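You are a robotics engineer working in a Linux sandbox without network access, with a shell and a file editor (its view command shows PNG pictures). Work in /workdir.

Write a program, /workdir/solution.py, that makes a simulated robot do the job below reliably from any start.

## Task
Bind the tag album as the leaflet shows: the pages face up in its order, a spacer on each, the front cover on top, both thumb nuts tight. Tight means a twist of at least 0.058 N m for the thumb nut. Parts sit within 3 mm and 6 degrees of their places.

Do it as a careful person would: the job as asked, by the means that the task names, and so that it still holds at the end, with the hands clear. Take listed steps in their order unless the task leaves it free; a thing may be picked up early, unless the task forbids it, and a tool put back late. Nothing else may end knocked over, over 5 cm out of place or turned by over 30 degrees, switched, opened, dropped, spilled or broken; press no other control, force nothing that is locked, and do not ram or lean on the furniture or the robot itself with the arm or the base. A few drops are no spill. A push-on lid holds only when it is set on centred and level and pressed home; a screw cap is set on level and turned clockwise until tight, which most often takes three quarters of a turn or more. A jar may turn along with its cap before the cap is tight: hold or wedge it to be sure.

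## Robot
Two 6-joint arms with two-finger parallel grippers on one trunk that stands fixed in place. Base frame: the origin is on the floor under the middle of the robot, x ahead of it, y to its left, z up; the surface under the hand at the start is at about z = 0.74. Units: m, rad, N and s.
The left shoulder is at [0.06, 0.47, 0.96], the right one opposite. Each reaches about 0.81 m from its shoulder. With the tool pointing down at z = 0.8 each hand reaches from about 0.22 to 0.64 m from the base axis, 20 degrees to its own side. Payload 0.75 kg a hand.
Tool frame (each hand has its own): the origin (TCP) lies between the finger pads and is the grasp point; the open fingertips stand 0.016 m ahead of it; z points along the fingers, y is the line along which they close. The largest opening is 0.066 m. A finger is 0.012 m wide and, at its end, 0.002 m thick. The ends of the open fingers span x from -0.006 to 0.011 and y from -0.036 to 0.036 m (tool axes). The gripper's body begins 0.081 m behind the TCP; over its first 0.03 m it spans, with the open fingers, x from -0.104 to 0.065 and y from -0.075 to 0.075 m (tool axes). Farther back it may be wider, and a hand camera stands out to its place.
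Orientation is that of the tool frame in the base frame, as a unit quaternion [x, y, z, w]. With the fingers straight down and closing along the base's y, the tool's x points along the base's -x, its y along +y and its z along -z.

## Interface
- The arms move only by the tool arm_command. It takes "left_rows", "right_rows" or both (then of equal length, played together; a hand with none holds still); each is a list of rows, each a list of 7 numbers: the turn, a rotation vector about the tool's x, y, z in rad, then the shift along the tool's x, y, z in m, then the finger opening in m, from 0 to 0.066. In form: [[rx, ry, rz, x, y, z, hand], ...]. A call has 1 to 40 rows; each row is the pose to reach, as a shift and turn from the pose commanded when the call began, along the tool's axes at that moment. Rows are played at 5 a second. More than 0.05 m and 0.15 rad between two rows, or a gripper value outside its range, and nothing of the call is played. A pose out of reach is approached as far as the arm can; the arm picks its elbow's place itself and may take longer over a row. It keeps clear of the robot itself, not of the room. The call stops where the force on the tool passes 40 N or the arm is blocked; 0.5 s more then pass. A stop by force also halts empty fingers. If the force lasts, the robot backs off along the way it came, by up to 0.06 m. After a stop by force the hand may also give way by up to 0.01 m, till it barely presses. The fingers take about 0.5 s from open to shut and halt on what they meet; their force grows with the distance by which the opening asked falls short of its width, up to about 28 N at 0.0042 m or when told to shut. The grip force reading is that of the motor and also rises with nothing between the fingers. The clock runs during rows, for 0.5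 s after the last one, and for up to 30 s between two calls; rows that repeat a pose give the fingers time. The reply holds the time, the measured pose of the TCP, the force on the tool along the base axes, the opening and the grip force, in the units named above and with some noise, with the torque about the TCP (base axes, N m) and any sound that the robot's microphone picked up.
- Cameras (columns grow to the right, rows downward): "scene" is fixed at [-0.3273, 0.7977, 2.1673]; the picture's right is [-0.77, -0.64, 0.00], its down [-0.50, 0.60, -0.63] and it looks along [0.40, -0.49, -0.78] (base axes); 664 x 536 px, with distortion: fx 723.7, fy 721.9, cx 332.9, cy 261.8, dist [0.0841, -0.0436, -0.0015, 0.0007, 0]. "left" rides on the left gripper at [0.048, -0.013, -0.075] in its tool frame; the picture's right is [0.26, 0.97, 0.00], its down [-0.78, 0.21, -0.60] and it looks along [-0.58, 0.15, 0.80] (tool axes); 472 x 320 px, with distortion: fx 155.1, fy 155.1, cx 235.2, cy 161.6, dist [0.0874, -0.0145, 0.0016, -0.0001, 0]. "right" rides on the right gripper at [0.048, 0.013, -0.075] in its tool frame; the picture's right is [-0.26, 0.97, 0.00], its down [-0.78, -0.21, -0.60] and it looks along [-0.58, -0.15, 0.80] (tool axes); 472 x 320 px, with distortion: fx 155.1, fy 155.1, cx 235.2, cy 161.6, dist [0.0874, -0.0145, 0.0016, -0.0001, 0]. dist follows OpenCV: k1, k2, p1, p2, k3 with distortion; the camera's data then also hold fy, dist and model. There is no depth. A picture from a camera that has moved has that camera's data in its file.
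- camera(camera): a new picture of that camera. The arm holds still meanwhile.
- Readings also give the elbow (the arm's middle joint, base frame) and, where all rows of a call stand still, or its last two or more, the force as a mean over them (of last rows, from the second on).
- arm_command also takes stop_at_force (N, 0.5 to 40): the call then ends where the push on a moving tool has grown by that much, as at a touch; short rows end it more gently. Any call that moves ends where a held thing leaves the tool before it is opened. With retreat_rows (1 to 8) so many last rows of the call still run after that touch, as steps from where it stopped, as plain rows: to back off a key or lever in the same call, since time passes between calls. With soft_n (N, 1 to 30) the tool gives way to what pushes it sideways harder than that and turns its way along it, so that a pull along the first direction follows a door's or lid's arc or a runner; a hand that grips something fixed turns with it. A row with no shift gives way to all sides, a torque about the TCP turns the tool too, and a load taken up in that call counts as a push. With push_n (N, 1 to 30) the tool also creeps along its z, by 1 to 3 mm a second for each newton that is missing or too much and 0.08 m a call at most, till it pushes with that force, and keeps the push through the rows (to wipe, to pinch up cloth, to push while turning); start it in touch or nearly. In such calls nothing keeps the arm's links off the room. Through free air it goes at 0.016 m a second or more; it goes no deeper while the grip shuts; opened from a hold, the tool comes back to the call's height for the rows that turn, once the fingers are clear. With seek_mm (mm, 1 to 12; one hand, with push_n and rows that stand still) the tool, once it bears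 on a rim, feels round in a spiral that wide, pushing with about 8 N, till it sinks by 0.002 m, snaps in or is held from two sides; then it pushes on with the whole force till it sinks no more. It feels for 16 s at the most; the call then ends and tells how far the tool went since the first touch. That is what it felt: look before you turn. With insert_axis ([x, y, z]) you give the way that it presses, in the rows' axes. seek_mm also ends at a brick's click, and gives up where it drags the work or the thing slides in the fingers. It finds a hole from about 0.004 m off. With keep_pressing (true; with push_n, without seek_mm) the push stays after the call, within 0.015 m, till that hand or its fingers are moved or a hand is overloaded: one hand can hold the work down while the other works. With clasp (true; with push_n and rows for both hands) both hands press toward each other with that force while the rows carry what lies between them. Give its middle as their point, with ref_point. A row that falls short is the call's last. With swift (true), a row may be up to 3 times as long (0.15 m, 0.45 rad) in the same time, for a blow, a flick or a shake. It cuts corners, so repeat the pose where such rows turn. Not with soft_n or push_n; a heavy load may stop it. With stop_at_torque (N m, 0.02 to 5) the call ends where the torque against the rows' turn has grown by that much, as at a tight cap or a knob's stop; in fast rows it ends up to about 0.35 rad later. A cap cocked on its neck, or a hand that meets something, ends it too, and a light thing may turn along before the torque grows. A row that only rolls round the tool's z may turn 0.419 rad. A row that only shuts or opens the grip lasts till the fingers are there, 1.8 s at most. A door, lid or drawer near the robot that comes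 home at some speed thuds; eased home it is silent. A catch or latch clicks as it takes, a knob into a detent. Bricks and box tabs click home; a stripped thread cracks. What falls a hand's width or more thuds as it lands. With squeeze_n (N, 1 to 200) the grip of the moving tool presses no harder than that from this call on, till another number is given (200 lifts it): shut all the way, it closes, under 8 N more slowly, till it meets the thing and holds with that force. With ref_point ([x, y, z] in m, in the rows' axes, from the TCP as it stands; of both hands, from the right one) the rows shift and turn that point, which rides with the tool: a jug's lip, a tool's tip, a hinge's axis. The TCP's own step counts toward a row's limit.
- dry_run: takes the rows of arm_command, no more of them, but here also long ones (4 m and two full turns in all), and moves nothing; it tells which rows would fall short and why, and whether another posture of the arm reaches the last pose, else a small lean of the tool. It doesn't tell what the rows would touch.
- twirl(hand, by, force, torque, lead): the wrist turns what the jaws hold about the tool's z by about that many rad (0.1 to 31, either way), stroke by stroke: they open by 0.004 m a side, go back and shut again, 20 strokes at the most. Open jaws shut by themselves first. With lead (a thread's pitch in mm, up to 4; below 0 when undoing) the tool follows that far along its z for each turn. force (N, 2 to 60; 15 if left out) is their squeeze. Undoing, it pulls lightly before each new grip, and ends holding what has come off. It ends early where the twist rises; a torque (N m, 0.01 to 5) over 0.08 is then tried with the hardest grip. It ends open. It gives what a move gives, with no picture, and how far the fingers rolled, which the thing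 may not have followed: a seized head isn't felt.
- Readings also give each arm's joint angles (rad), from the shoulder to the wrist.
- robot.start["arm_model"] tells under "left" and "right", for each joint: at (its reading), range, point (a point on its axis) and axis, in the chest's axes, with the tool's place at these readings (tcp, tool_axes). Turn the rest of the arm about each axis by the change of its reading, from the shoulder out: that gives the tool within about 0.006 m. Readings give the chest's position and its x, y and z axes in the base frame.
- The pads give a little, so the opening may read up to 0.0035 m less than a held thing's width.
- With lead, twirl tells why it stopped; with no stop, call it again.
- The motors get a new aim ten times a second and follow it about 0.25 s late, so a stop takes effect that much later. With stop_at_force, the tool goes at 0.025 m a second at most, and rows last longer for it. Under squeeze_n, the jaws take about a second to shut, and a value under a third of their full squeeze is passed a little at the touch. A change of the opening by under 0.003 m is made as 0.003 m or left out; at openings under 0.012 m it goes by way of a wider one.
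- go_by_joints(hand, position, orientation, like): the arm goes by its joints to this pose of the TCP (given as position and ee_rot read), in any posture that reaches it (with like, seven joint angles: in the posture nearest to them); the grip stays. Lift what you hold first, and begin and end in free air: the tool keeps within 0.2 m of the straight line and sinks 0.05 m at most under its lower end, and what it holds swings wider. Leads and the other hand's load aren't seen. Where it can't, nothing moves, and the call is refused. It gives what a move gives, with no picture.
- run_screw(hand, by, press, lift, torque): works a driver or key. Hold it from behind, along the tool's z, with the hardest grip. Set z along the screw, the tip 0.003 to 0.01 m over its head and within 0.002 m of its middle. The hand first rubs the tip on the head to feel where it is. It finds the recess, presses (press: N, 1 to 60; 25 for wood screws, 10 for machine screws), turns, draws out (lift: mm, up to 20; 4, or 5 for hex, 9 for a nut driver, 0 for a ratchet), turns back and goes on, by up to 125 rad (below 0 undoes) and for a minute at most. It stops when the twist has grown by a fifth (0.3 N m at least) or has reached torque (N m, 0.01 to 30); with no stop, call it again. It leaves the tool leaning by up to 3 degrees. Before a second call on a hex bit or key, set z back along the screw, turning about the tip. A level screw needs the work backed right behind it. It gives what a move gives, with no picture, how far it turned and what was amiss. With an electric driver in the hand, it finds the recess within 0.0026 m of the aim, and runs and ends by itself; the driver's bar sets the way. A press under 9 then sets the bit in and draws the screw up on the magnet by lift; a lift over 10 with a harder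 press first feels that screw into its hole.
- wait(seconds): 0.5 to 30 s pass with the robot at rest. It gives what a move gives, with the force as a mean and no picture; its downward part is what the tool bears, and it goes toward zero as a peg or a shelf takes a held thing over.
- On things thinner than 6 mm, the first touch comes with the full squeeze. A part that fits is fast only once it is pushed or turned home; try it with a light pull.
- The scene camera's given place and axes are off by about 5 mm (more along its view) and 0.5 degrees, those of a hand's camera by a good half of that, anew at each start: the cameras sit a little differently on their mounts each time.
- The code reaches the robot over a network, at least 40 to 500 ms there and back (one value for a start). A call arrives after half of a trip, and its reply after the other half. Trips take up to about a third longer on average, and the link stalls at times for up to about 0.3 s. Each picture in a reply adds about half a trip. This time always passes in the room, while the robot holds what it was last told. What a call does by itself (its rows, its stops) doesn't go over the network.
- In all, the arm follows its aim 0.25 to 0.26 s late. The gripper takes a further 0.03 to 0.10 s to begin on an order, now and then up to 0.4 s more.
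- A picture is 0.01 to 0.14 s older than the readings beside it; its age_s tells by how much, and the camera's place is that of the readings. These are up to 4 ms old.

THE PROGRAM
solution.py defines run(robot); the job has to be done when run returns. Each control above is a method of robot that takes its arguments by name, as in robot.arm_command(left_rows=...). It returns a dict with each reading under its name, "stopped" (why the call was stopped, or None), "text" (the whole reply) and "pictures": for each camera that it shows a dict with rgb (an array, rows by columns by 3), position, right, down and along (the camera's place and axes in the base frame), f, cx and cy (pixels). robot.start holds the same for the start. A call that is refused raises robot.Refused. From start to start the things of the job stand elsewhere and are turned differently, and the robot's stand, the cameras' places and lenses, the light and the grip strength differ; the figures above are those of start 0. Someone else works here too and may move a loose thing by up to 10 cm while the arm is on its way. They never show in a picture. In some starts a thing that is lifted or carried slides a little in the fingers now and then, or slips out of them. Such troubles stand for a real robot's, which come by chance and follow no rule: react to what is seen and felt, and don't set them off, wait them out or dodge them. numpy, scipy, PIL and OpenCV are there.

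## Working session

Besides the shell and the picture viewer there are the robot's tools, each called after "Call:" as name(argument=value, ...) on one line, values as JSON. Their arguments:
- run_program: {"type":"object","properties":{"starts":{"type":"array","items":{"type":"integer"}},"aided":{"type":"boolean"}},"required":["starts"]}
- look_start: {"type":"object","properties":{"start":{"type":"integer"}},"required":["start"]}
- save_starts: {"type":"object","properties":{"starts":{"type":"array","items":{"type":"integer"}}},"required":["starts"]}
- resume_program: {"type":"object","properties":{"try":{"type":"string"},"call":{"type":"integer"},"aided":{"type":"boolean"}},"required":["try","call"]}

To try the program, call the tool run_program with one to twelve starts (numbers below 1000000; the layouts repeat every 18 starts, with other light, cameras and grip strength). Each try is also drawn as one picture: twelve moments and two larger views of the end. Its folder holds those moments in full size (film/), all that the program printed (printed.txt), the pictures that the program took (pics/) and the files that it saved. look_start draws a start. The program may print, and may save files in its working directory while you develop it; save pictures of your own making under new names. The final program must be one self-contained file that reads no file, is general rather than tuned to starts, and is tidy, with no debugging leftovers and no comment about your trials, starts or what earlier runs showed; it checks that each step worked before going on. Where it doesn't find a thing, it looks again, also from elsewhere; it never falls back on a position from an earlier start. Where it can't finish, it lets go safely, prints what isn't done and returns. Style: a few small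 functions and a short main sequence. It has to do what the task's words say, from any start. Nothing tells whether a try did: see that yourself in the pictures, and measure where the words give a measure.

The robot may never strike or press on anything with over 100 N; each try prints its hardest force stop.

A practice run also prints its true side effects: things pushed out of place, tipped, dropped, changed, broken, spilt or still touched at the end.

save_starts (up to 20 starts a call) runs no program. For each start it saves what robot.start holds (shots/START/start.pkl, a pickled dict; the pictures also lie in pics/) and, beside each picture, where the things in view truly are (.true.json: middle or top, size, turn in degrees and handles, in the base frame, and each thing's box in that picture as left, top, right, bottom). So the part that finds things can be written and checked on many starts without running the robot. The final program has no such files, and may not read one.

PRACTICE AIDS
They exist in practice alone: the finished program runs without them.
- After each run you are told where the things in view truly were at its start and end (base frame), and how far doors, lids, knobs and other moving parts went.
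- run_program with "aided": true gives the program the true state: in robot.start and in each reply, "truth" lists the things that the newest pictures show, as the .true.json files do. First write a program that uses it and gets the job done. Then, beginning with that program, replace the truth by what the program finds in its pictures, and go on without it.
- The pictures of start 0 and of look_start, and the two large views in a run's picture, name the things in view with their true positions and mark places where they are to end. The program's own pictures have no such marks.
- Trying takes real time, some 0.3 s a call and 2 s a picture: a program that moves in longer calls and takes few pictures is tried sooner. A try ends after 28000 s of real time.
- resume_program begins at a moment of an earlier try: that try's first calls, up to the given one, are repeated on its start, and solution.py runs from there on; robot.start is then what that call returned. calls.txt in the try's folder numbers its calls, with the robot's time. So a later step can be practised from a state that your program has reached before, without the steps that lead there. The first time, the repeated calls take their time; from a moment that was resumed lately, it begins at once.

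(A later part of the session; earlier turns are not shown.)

View /workdir/v/m0.png

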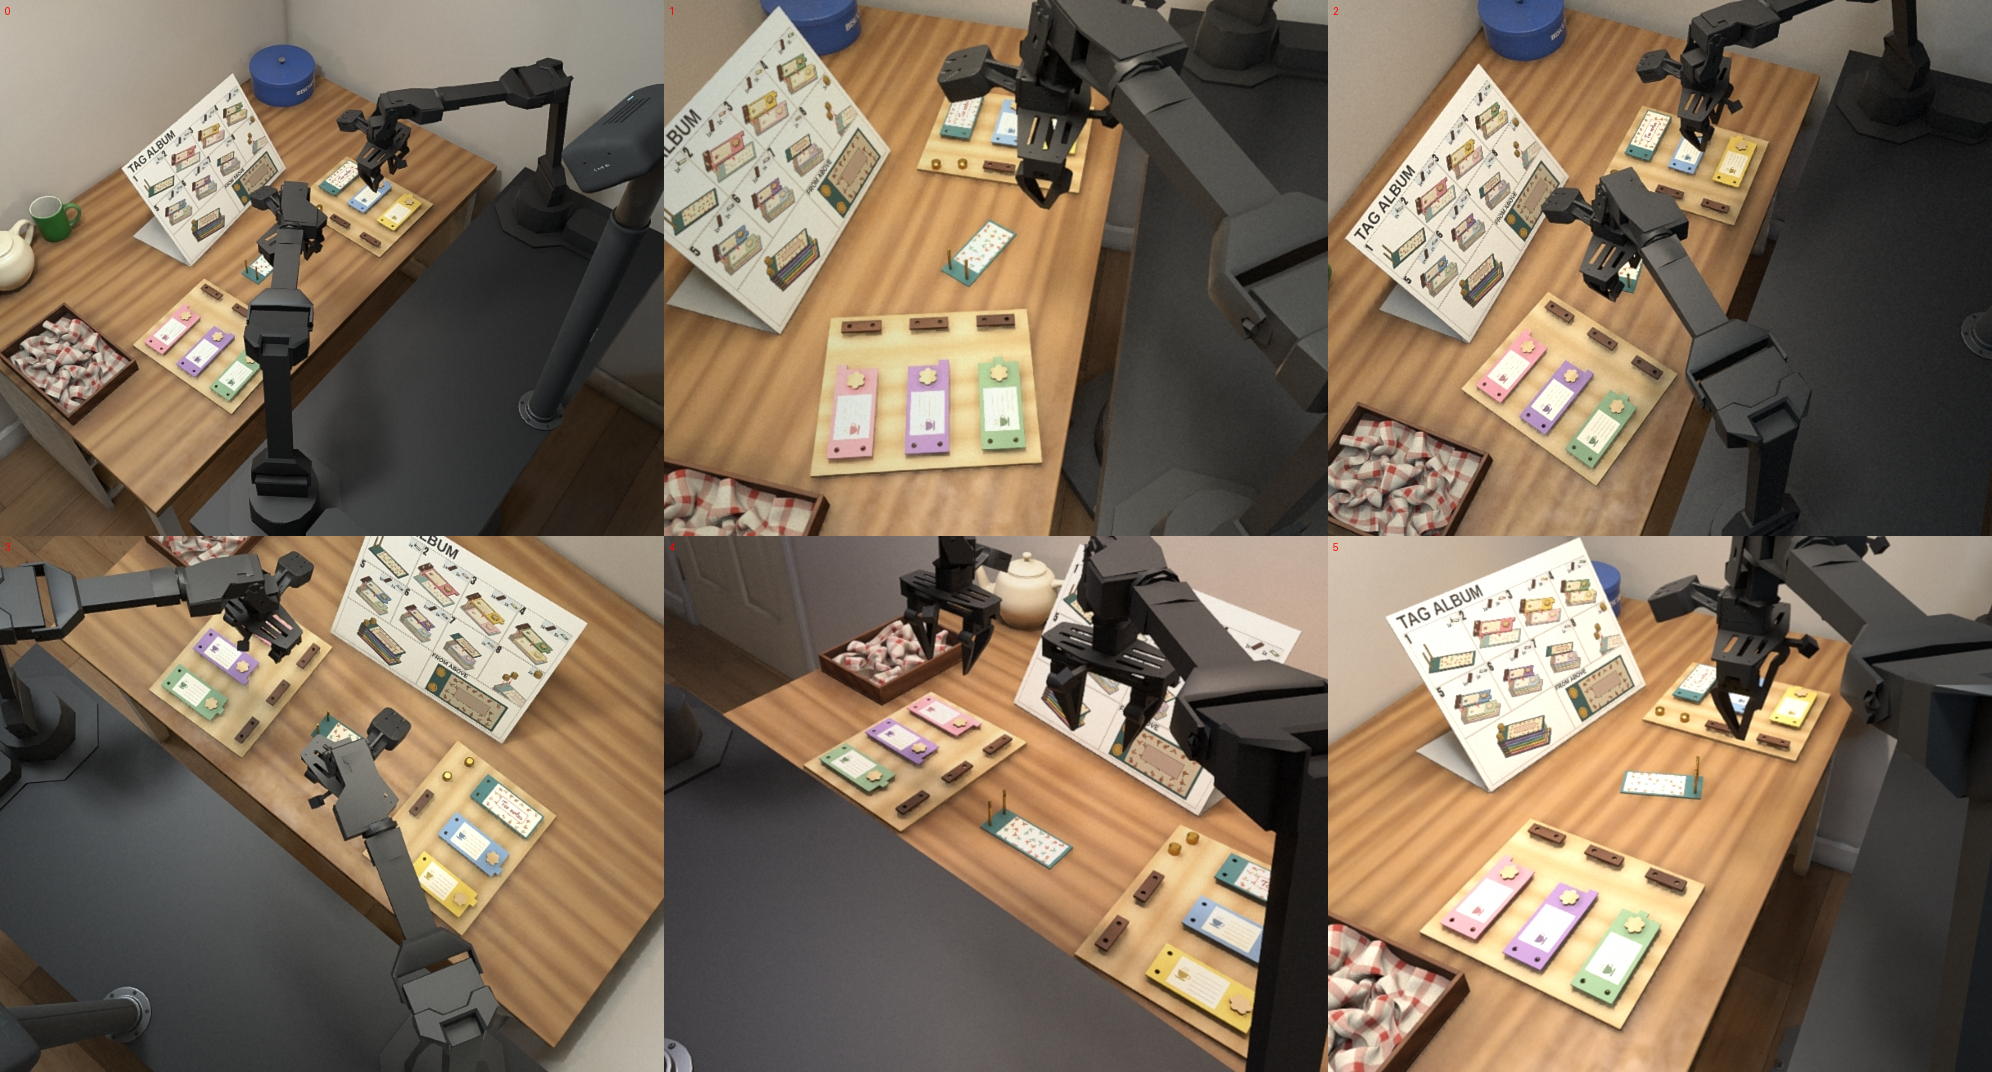

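View /workdir/v/m1.png

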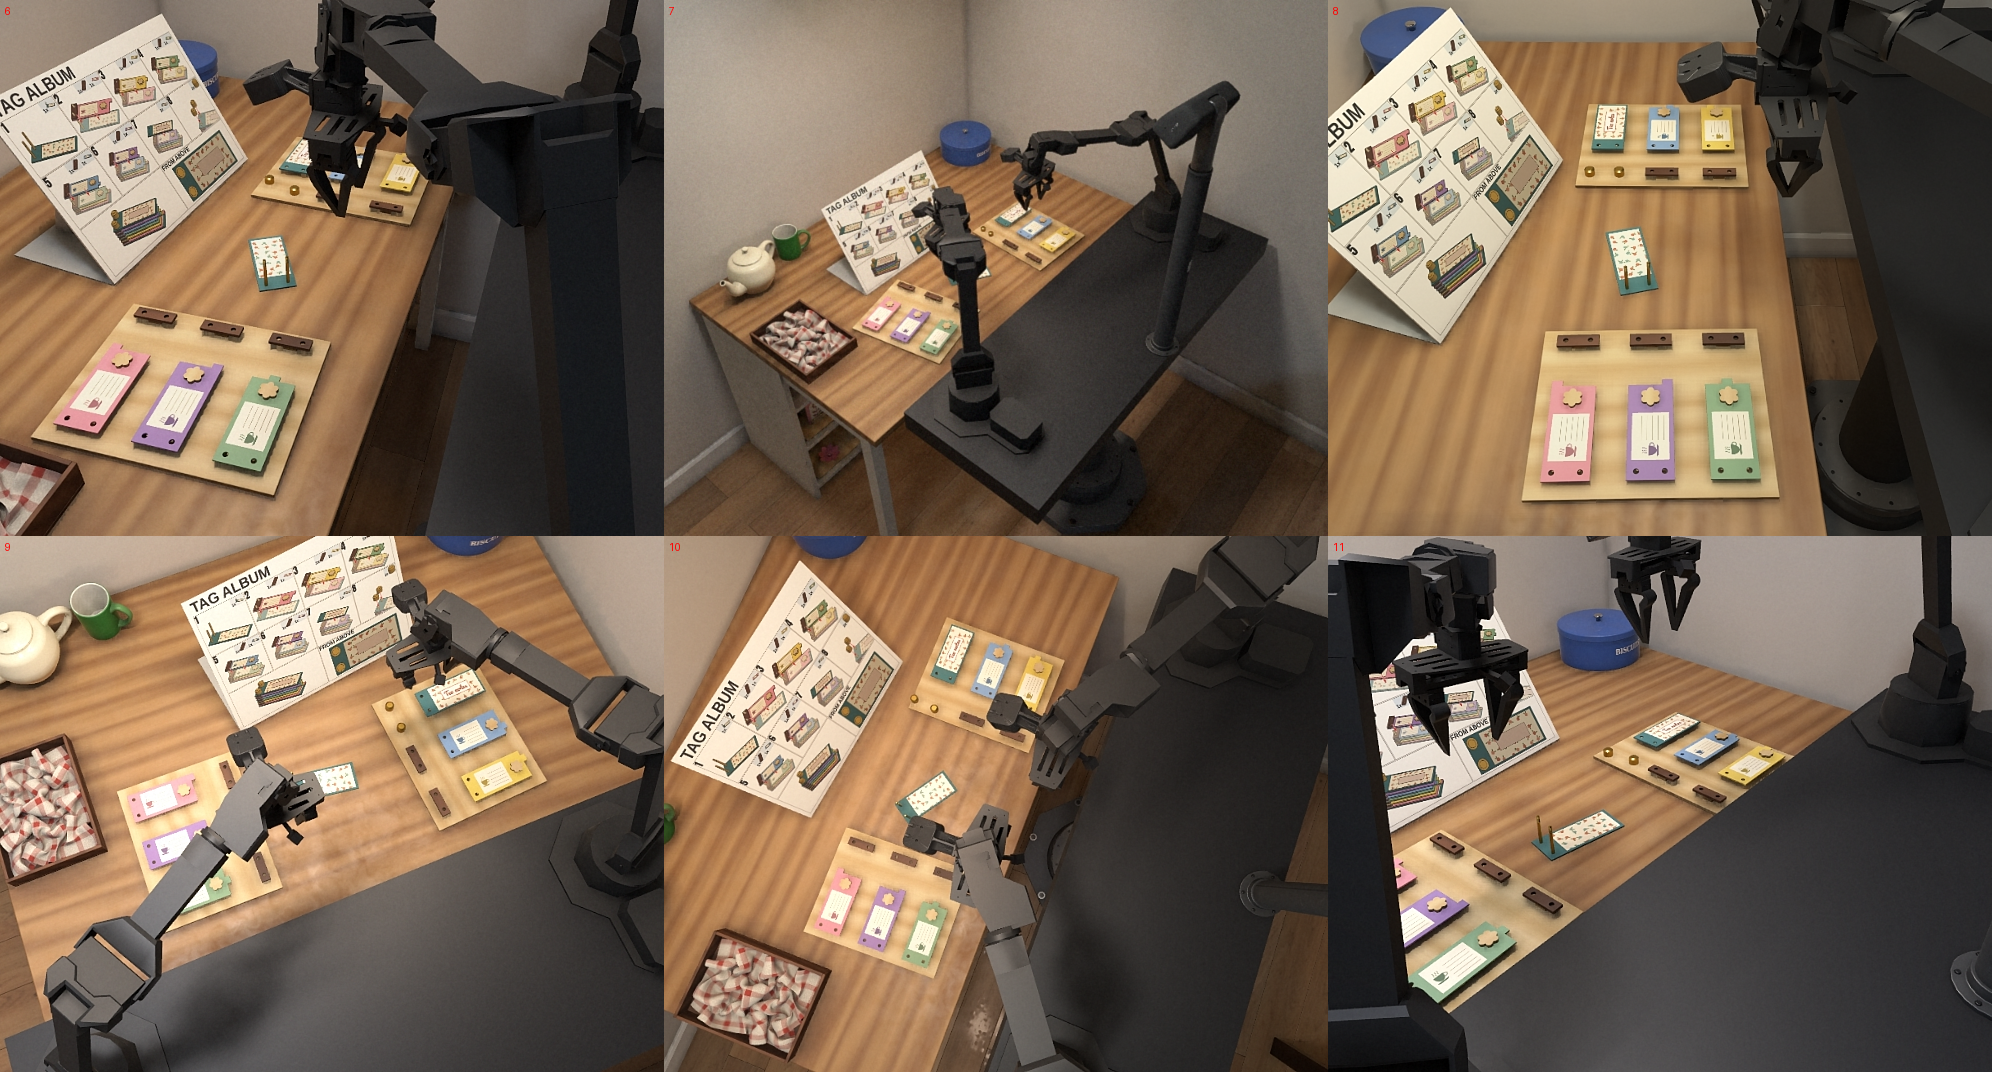

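View /workdir/v/m2.png

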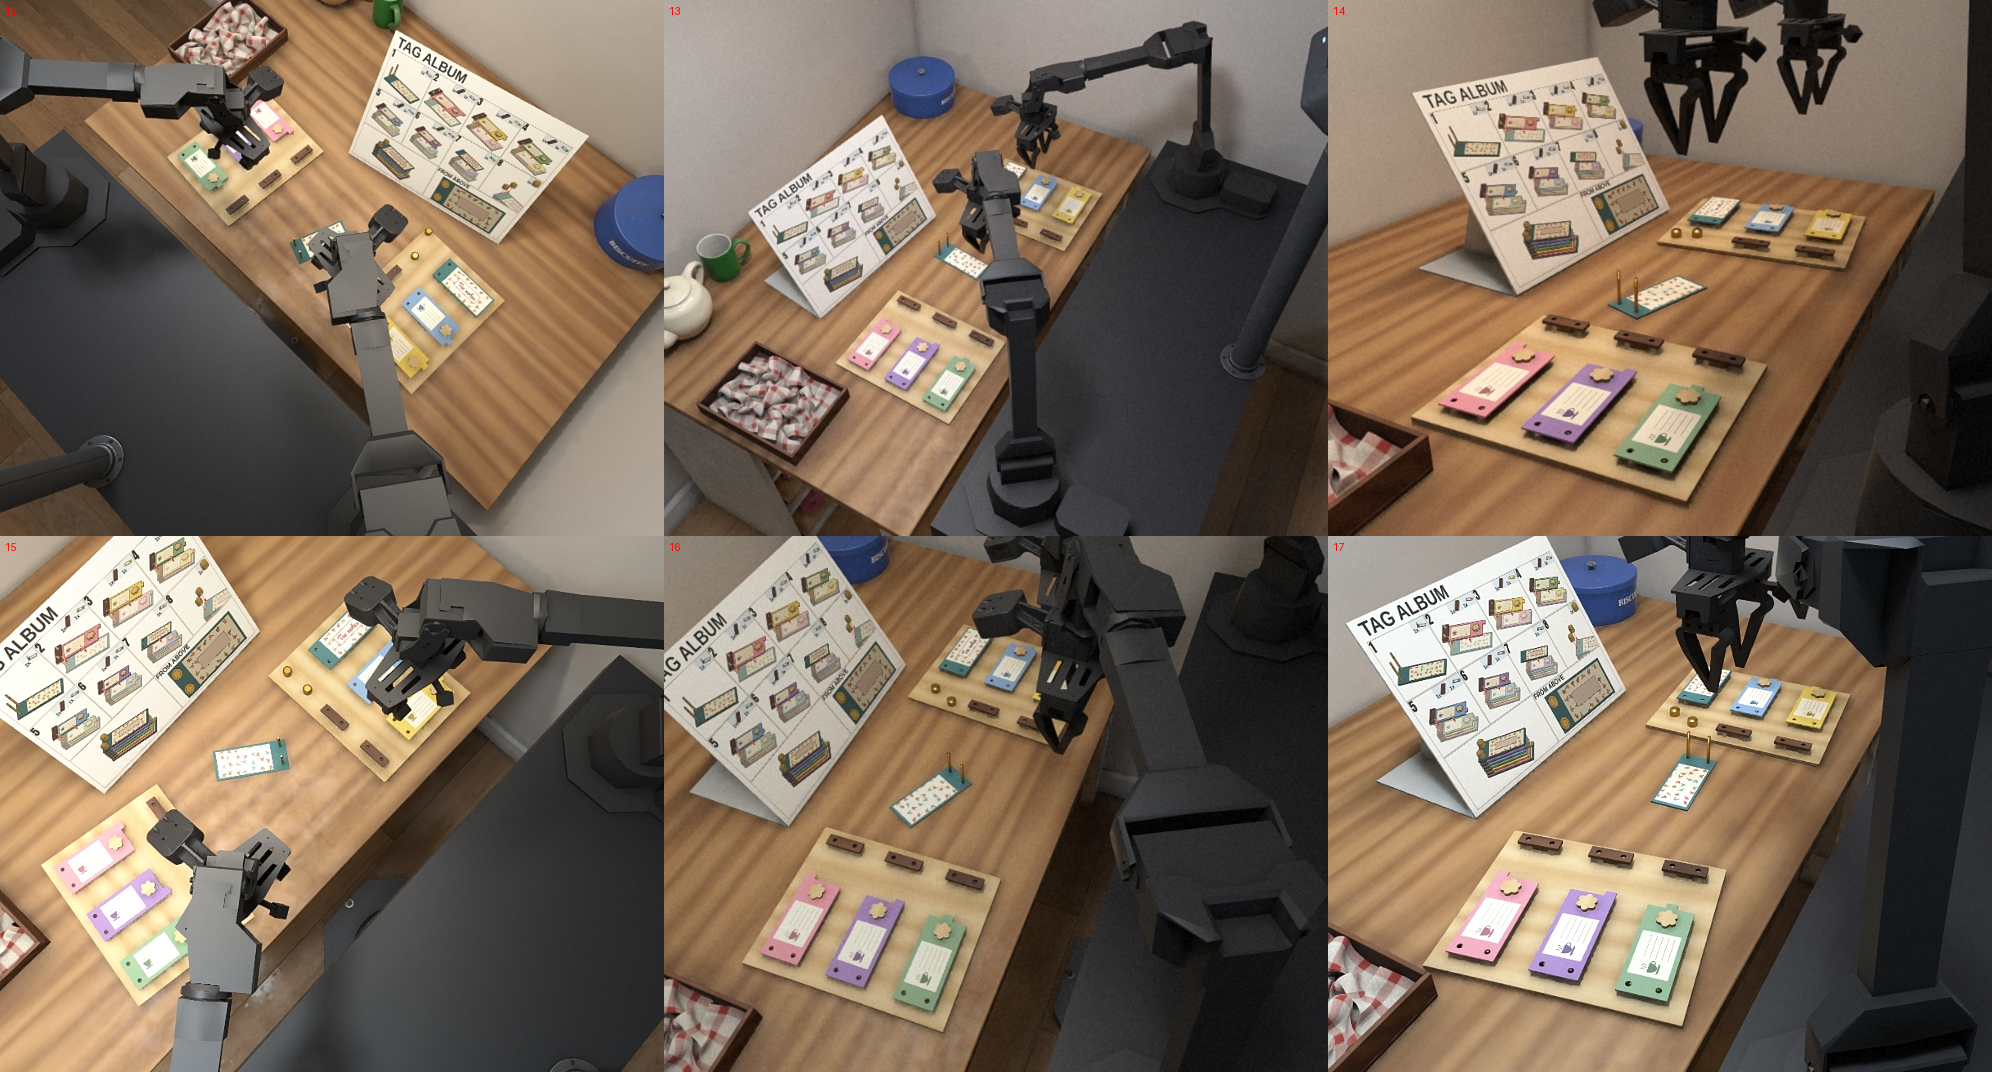

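```bash
cd /workdir; python3 -c "
from PIL import Image
im=Image.open('shots/17/pics/000_scene.png')
im.crop((0,0,320,300)).resize((1600,1500),Image.LANCZOS).save('v/a.png')
im=Image.open('shots/14/pics/000_scene.png')
im.crop((60,180,560,520)).resize((2000,1360),Image.LANCZOS).save('v/b.png')
"
```

```text
(no output)
```

View /workdir/v/a.png

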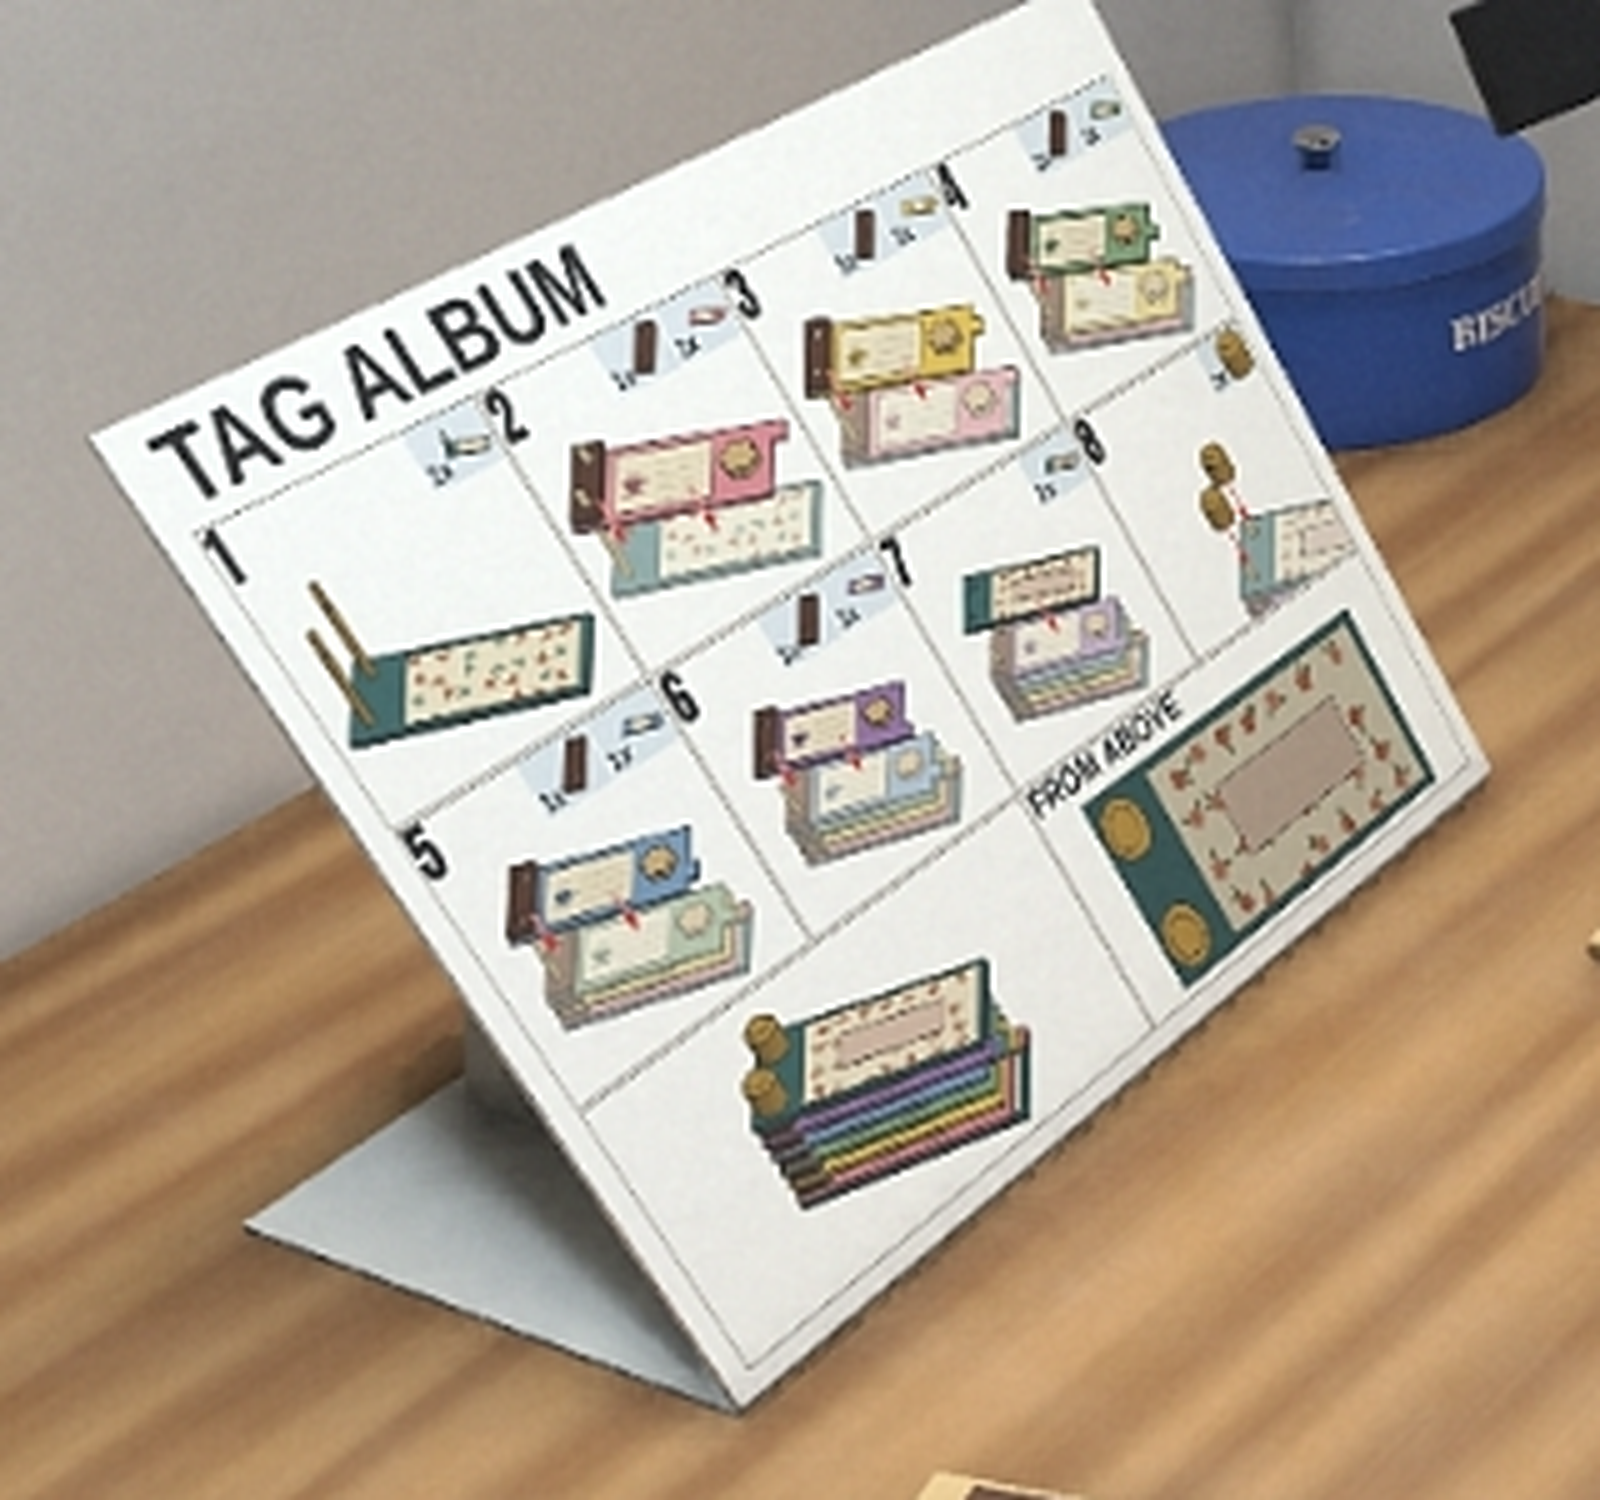

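View /workdir/v/b.png

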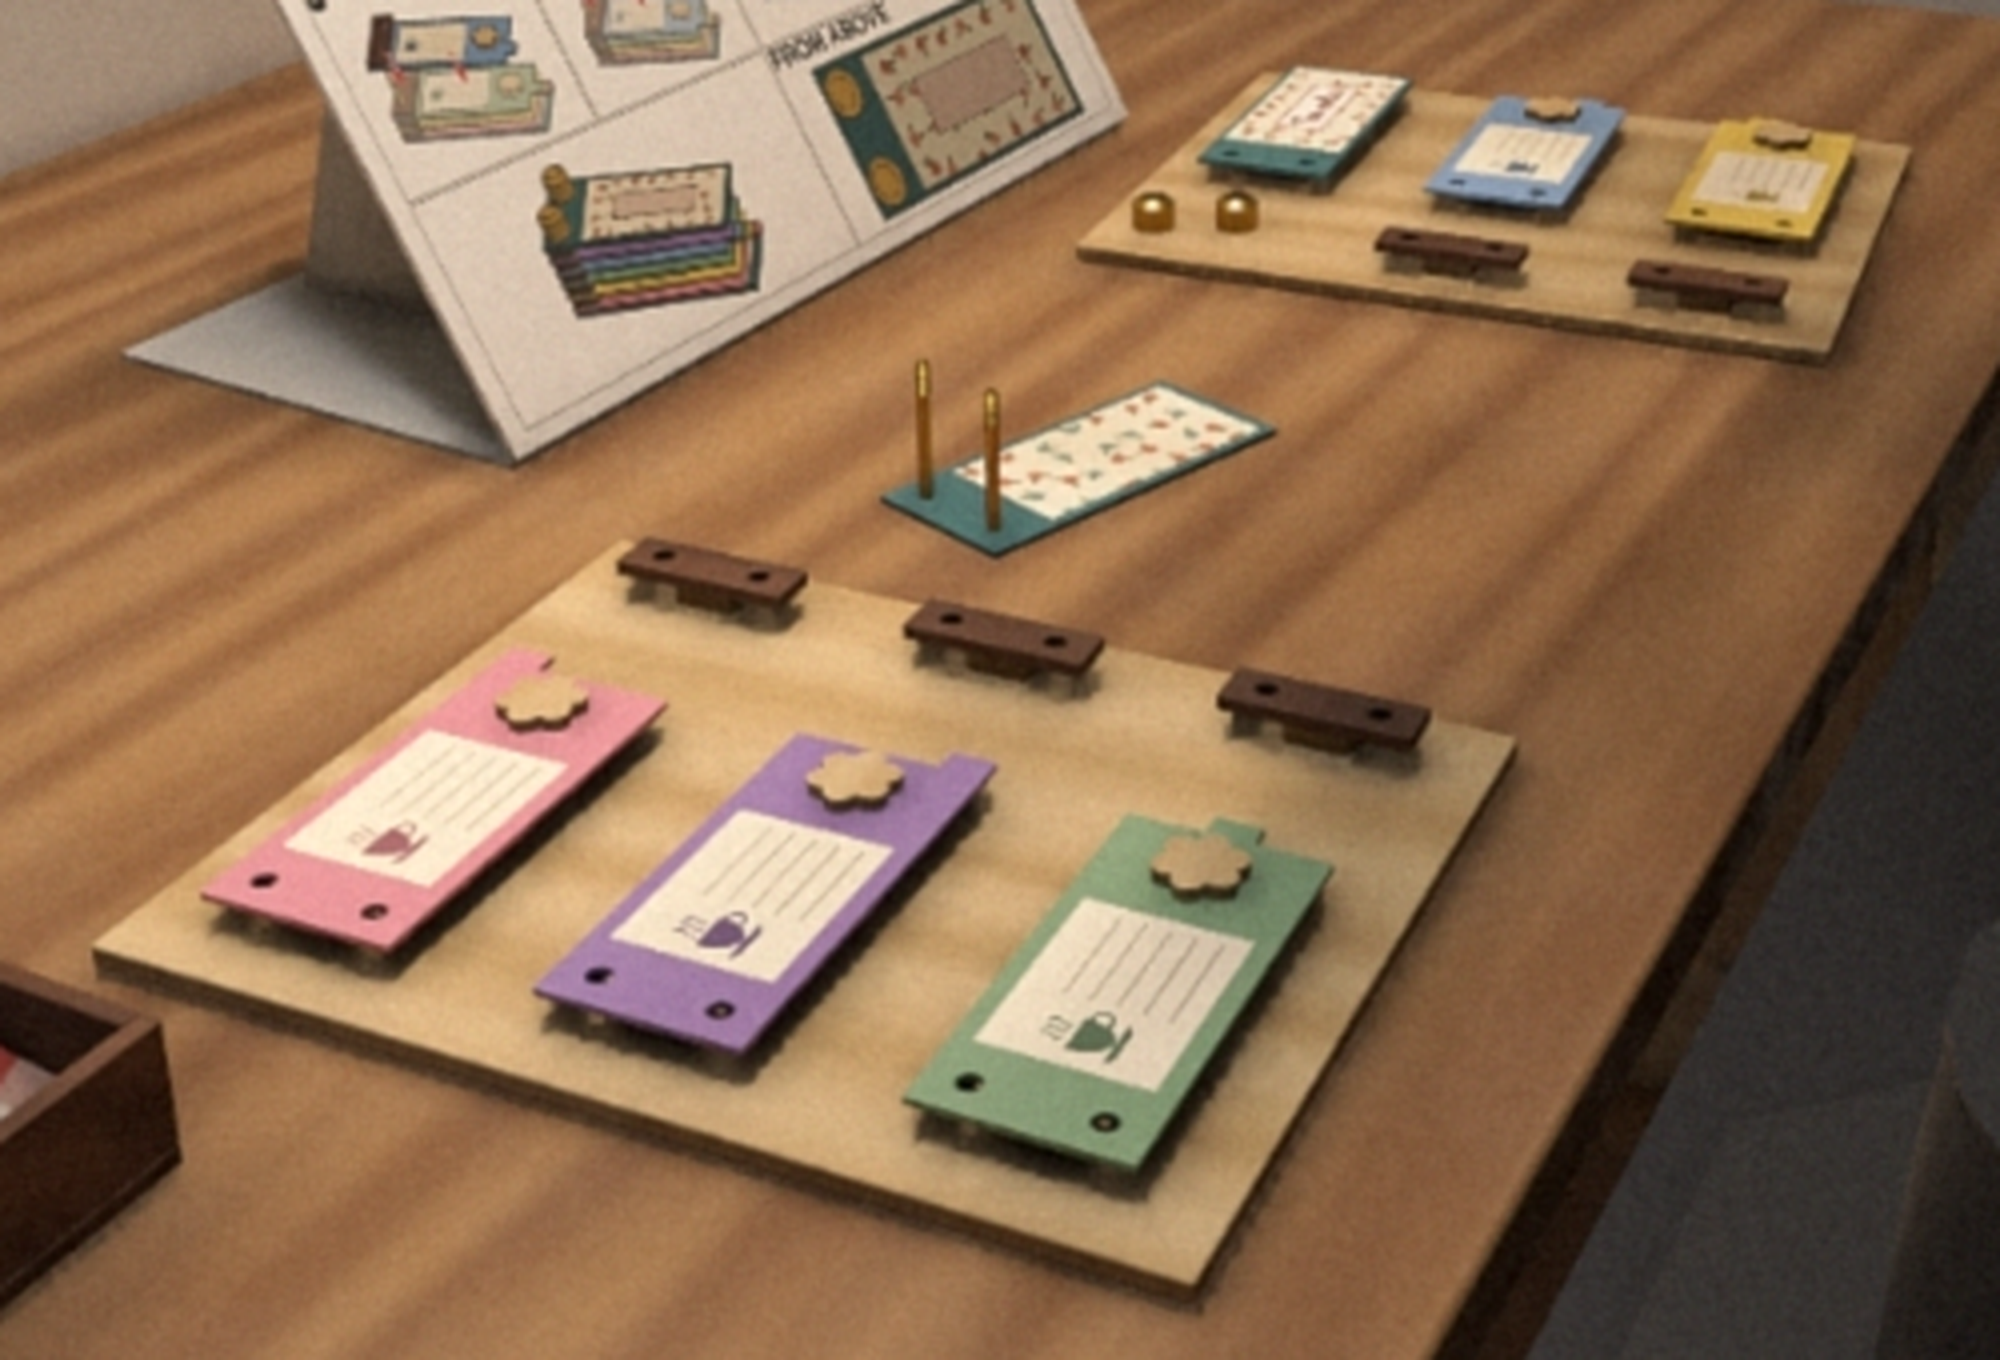

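```bash
cd /workdir; cat > solution.py <<'E'
import numpy as np, pickle, time, os
from scipy.spatial.transform import Rotation as Rot
LOG=[]
def down(yaw):
    return Rot.from_euler('z',yaw).as_matrix()@np.diag([-1.,1,-1])
def run(robot):
    print(os.getcwd(), os.cpu_count(), [a for a in dir(robot) if not a.startswith('_')])
    st={'r':robot.start}
    print(robot.start.keys())
    print(robot.start.get('truth'))
    def pose(h):
        r=st['r']; return np.array(r[h+'_position']),Rot.from_quat(r[h+'_ee_rot']).as_matrix()
    def move(h,p,R,w=0.066,show=False):
        p0,R0=pose(h)
        d=R0.T@(np.array(p)-p0); rv=Rot.from_matrix(R0.T@R).as_rotvec()
        n=int(max(np.linalg.norm(d)/0.03,np.linalg.norm(rv)/0.12,1))+1
        rows=[[*(rv*(i+1)/n),*(d*(i+1)/n),w] for i in range(n)]
        rows=[[float(x) for x in r] for r in rows]
        if show: print('DRY',robot.dry_run(**{h+'_rows':rows}))
        t=time.time()
        r=robot.arm_command(**{h+'_rows':rows}); st['r']=r
        print('dt',time.time()-t,list(r['pictures'].keys()))
        if show: print(r['text']); print({k:v for k,v in r.items() if k not in('pictures','text')})
        print(h,'want',np.round(p,4),'got',r[h+'_position'],r[h+'_ee_rot'],r[h+'_wrist_force'],r['stopped'])
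    def snap(c,tag):
        t=time.time()
        r=robot.camera(camera=c)
        print('snap',tag,time.time()-t, r.keys())
        LOG.append((tag,c,{k:(v if k!='pictures' else {a:dict(b) for a,b in v.items()}) for k,v in r.items()}))
    T=robot.start['truth']
    print(T)
    move('left',[0.46,0.30,0.90],down(np.pi/2*-1+0.05),show=True)
    snap('left','a')
    move('left',[0.46,0.33,0.82],down(-np.pi/2+0.05))
    snap('left','b')
    move('left',[0.46,0.34,0.795],down(-np.pi/2+0.05))
    snap('left','c')
    snap('scene','c')
    move('left',[0.469,0.171,0.82],down(-np.pi/2+0.05))
    move('left',[0.469,0.171,0.795],down(-np.pi/2+0.05))
    snap('left','d')
    move('left',[0.469,0.171,0.86],down(-np.pi/2+0.05))
    move('left',[0.535,0.07,0.86],down(-np.pi/2+0.03))
    snap('left','e')
    move('left',[0.535,0.07,0.825],down(-np.pi/2+0.03))
    snap('left','f')
    move('right',[0.575,-0.205,0.85],down(0))
    move('right',[0.55,-0.205,0.80],down(0))
    snap('right','g')
    snap('scene','g')
    pickle.dump(LOG,open('log.pkl','wb'))
E
```

```text
(no output)
```

Call:
run_program(starts=[0], aided=true)

```text
start 0: the program ran to its end; ended at 20 s after 20 calls; force stops 0; side effects: none; picture: runs/002_start0/film.png
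truly, at the start (base frame, m): back cover middle [0.538, 0.015, 0.767], turned -88.0 degrees; album page middle [0.561, 0.307, 0.76], turned -87.0 degrees; spine spacer middle [0.369, 0.165, 0.758], turned -87.0 degrees; album page middle [0.375, -0.33, 0.76], turned -90.0 degrees; spine spacer middle [0.469, 0.171, 0.758], turned -87.0 degrees; album page middle [0.362, 0.295, 0.76], turned -87.0 degrees; spine spacer middle [0.569, 0.177, 0.758], turned -87.0 degrees; album page middle [0.475, -0.33, 0.76], turned -90.0 degrees; spine spacer middle [0.375, -0.2, 0.758], turned -90.0 degrees; album page middle [0.462, 0.301, 0.76], turned -87.0 degrees; spine spacer middle [0.475, -0.2, 0.758], turned -90.0 degrees; front cover middle [0.575, -0.33, 0.757], turned -90.0 degrees; thumb nut middle [0.55, -0.205, 0.755], turned 90.0 degrees; thumb nut middle [0.602, -0.205, 0.755], turned 90.0 degrees; page board middle [0.464, 0.266, 0.748], turned -87.0 degrees; cover board middle [0.475, -0.295, 0.748], turned -90.0 degrees
truly, at the end (base frame, m): back cover middle [0.538, 0.015, 0.767], turned -88.0 degrees; album page middle [0.561, 0.307, 0.76], turned -87.0 degrees; spine spacer middle [0.369, 0.165, 0.758], turned -87.0 degrees; album page middle [0.375, -0.33, 0.76], turned -90.0 degrees; album page middle [0.362, 0.295, 0.76], turned -87.0 degrees; spine spacer middle [0.569, 0.177, 0.758], turned -87.0 degrees; album page middle [0.475, -0.33, 0.76], turned -90.0 degrees; spine spacer middle [0.375, -0.2, 0.758], turned -90.0 degrees; album page middle [0.462, 0.301, 0.76], turned -87.0 degrees; spine spacer middle [0.475, -0.2, 0.758], turned -90.0 degrees; front cover middle [0.575, -0.33, 0.757], turned -90.0 degrees; thumb nut middle [0.55,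 -0.205, 0.755], turned 90.0 degrees; thumb nut middle [0.602, -0.205, 0.755], turned 90.0 degrees; cover board middle [0.475, -0.295, 0.748], turned -90.0 degrees; page board middle [0.464, 0.266, 0.748], turned -87.0 degrees; leaflet middle [0.797, -0.048, 0.873], turned -83.0 degrees
.24, 0.3, 0.016], 'yaw': -87.0, 'tilt': 0, 'foot_top_z': [0.74, 0.756]}, {'name': 'tea towel', 'centre': [0.676, 0.517, 0.761], 'corners': [[0.557, 0.593, 0.76], [0.557, 0.432, 0.759], [0.793, 0.446, 0.747], [0.793, 0.587, 0.747]], 'top_z': 0.795, 'own_corners': [[0.557, 0.588, 0.747], [0.557, 0.432, 0.759], [0.793, 0.446, 0.747], [0.793, 0.587, 0.747]], 'lies_open': 0.32}]}
left want [0.46 0.3  0.9 ] got [0.4587, 0.2983, 0.9052] [0.688, 0.726, -0.002, 0.003] [-2.1, 0.7, 2.4] None
snap a 0.4689016342163086 dict_keys(['stopped', 'text', 'taken', 'truth', 'pictures'])
dt 0.474945068359375 []
left want [0.46 0.33 0.82] got [0.4642, 0.3277, 0.8222] [0.688, 0.725, 0.0, 0.006] [2.4, -0.9, 3.6] None
snap b 0.5289092063903809 dict_keys(['stopped', 'text', 'taken', 'truth', 'pictures'])
dt 0.34274983406066895 []
left want [0.46  0.34  0.795] got [0.4594, 0.3404, 0.7937] [0.692, 0.722, 0.001, -0.003] [1.7, -1.2, 2.4] None
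snap c 0.32178235054016113 dict_keys(['stopped', 'text', 'taken', 'truth', 'pictures'])
snap c 0.6134169101715088 dict_keys(['stopped', 'text', 'taken', 'truth', 'pictures'])
dt 0.6422023773193359 []
left want [0.469 0.171 0.82 ] got [0.4679, 0.1773, 0.8163] [0.69, 0.724, -0.002, -0.004] [-8.1, 6.2, 0.3] None
dt 0.2834281921386719 []
left want [0.469 0.171 0.795] got [0.4665, 0.1704, 0.7952] [0.687, 0.727, -0.001, -0.005] [-8.2, 6.1, 2.4] None
snap d 0.3142280578613281 dict_keys(['stopped', 'text', 'taken', 'truth', 'pictures'])
dt 0.4017601013183594 []
left want [0.469 0.171 0.86 ] got [0.4647, 0.1725, 0.8383] [0.689, 0.724, -0.001, -0.012] [-2.3, 2.3, -5.1] None
dt 0.46971988677978516 []
left want [0.535 0.07  0.86 ] got [0.5241, 0.0915, 0.8787] [0.696, 0.718, 0.004, 0.012] [-4.9, 3.3, 0.4] None
snap e 0.47890210151672363 dict_keys(['stopped', 'text', 'taken', 'truth', 'pictures'])
dt 0.2997868061065674 []
left want [0.535 0.07  0.825] got [0.5234, 0.0912, 0.8743] [0.696, 0.718, 0.003, 0.009] [-1.4, 1.6, 1.6] None
snap f 0.29607200622558594 dict_keys(['stopped', 'text', 'taken', 'truth', 'pictures'])
dt 0.8734235763549805 []
right want [ 0.575 -0.205  0.85 ] got [0.5731, -0.204, 0.8521] [-0.001, 1.0, 0.003, 0.0] [-16.8, -8.3, -0.4] None
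dt 0.3057842254638672 []
right want [ 0.55  -0.205  0.8  ] got [0.5478, -0.2067, 0.7818] [0.002, 1.0, -0.005, -0.015] [13.2, 6.9, -2.8] None
snap g 0.5495882034301758 dict_keys(['stopped', 'text', 'taken', 'truth', 'pictures'])
snap g 0.5699360370635986 dict_keys(['stopped', 'text', 'taken', 'truth', 'pictures'])
```

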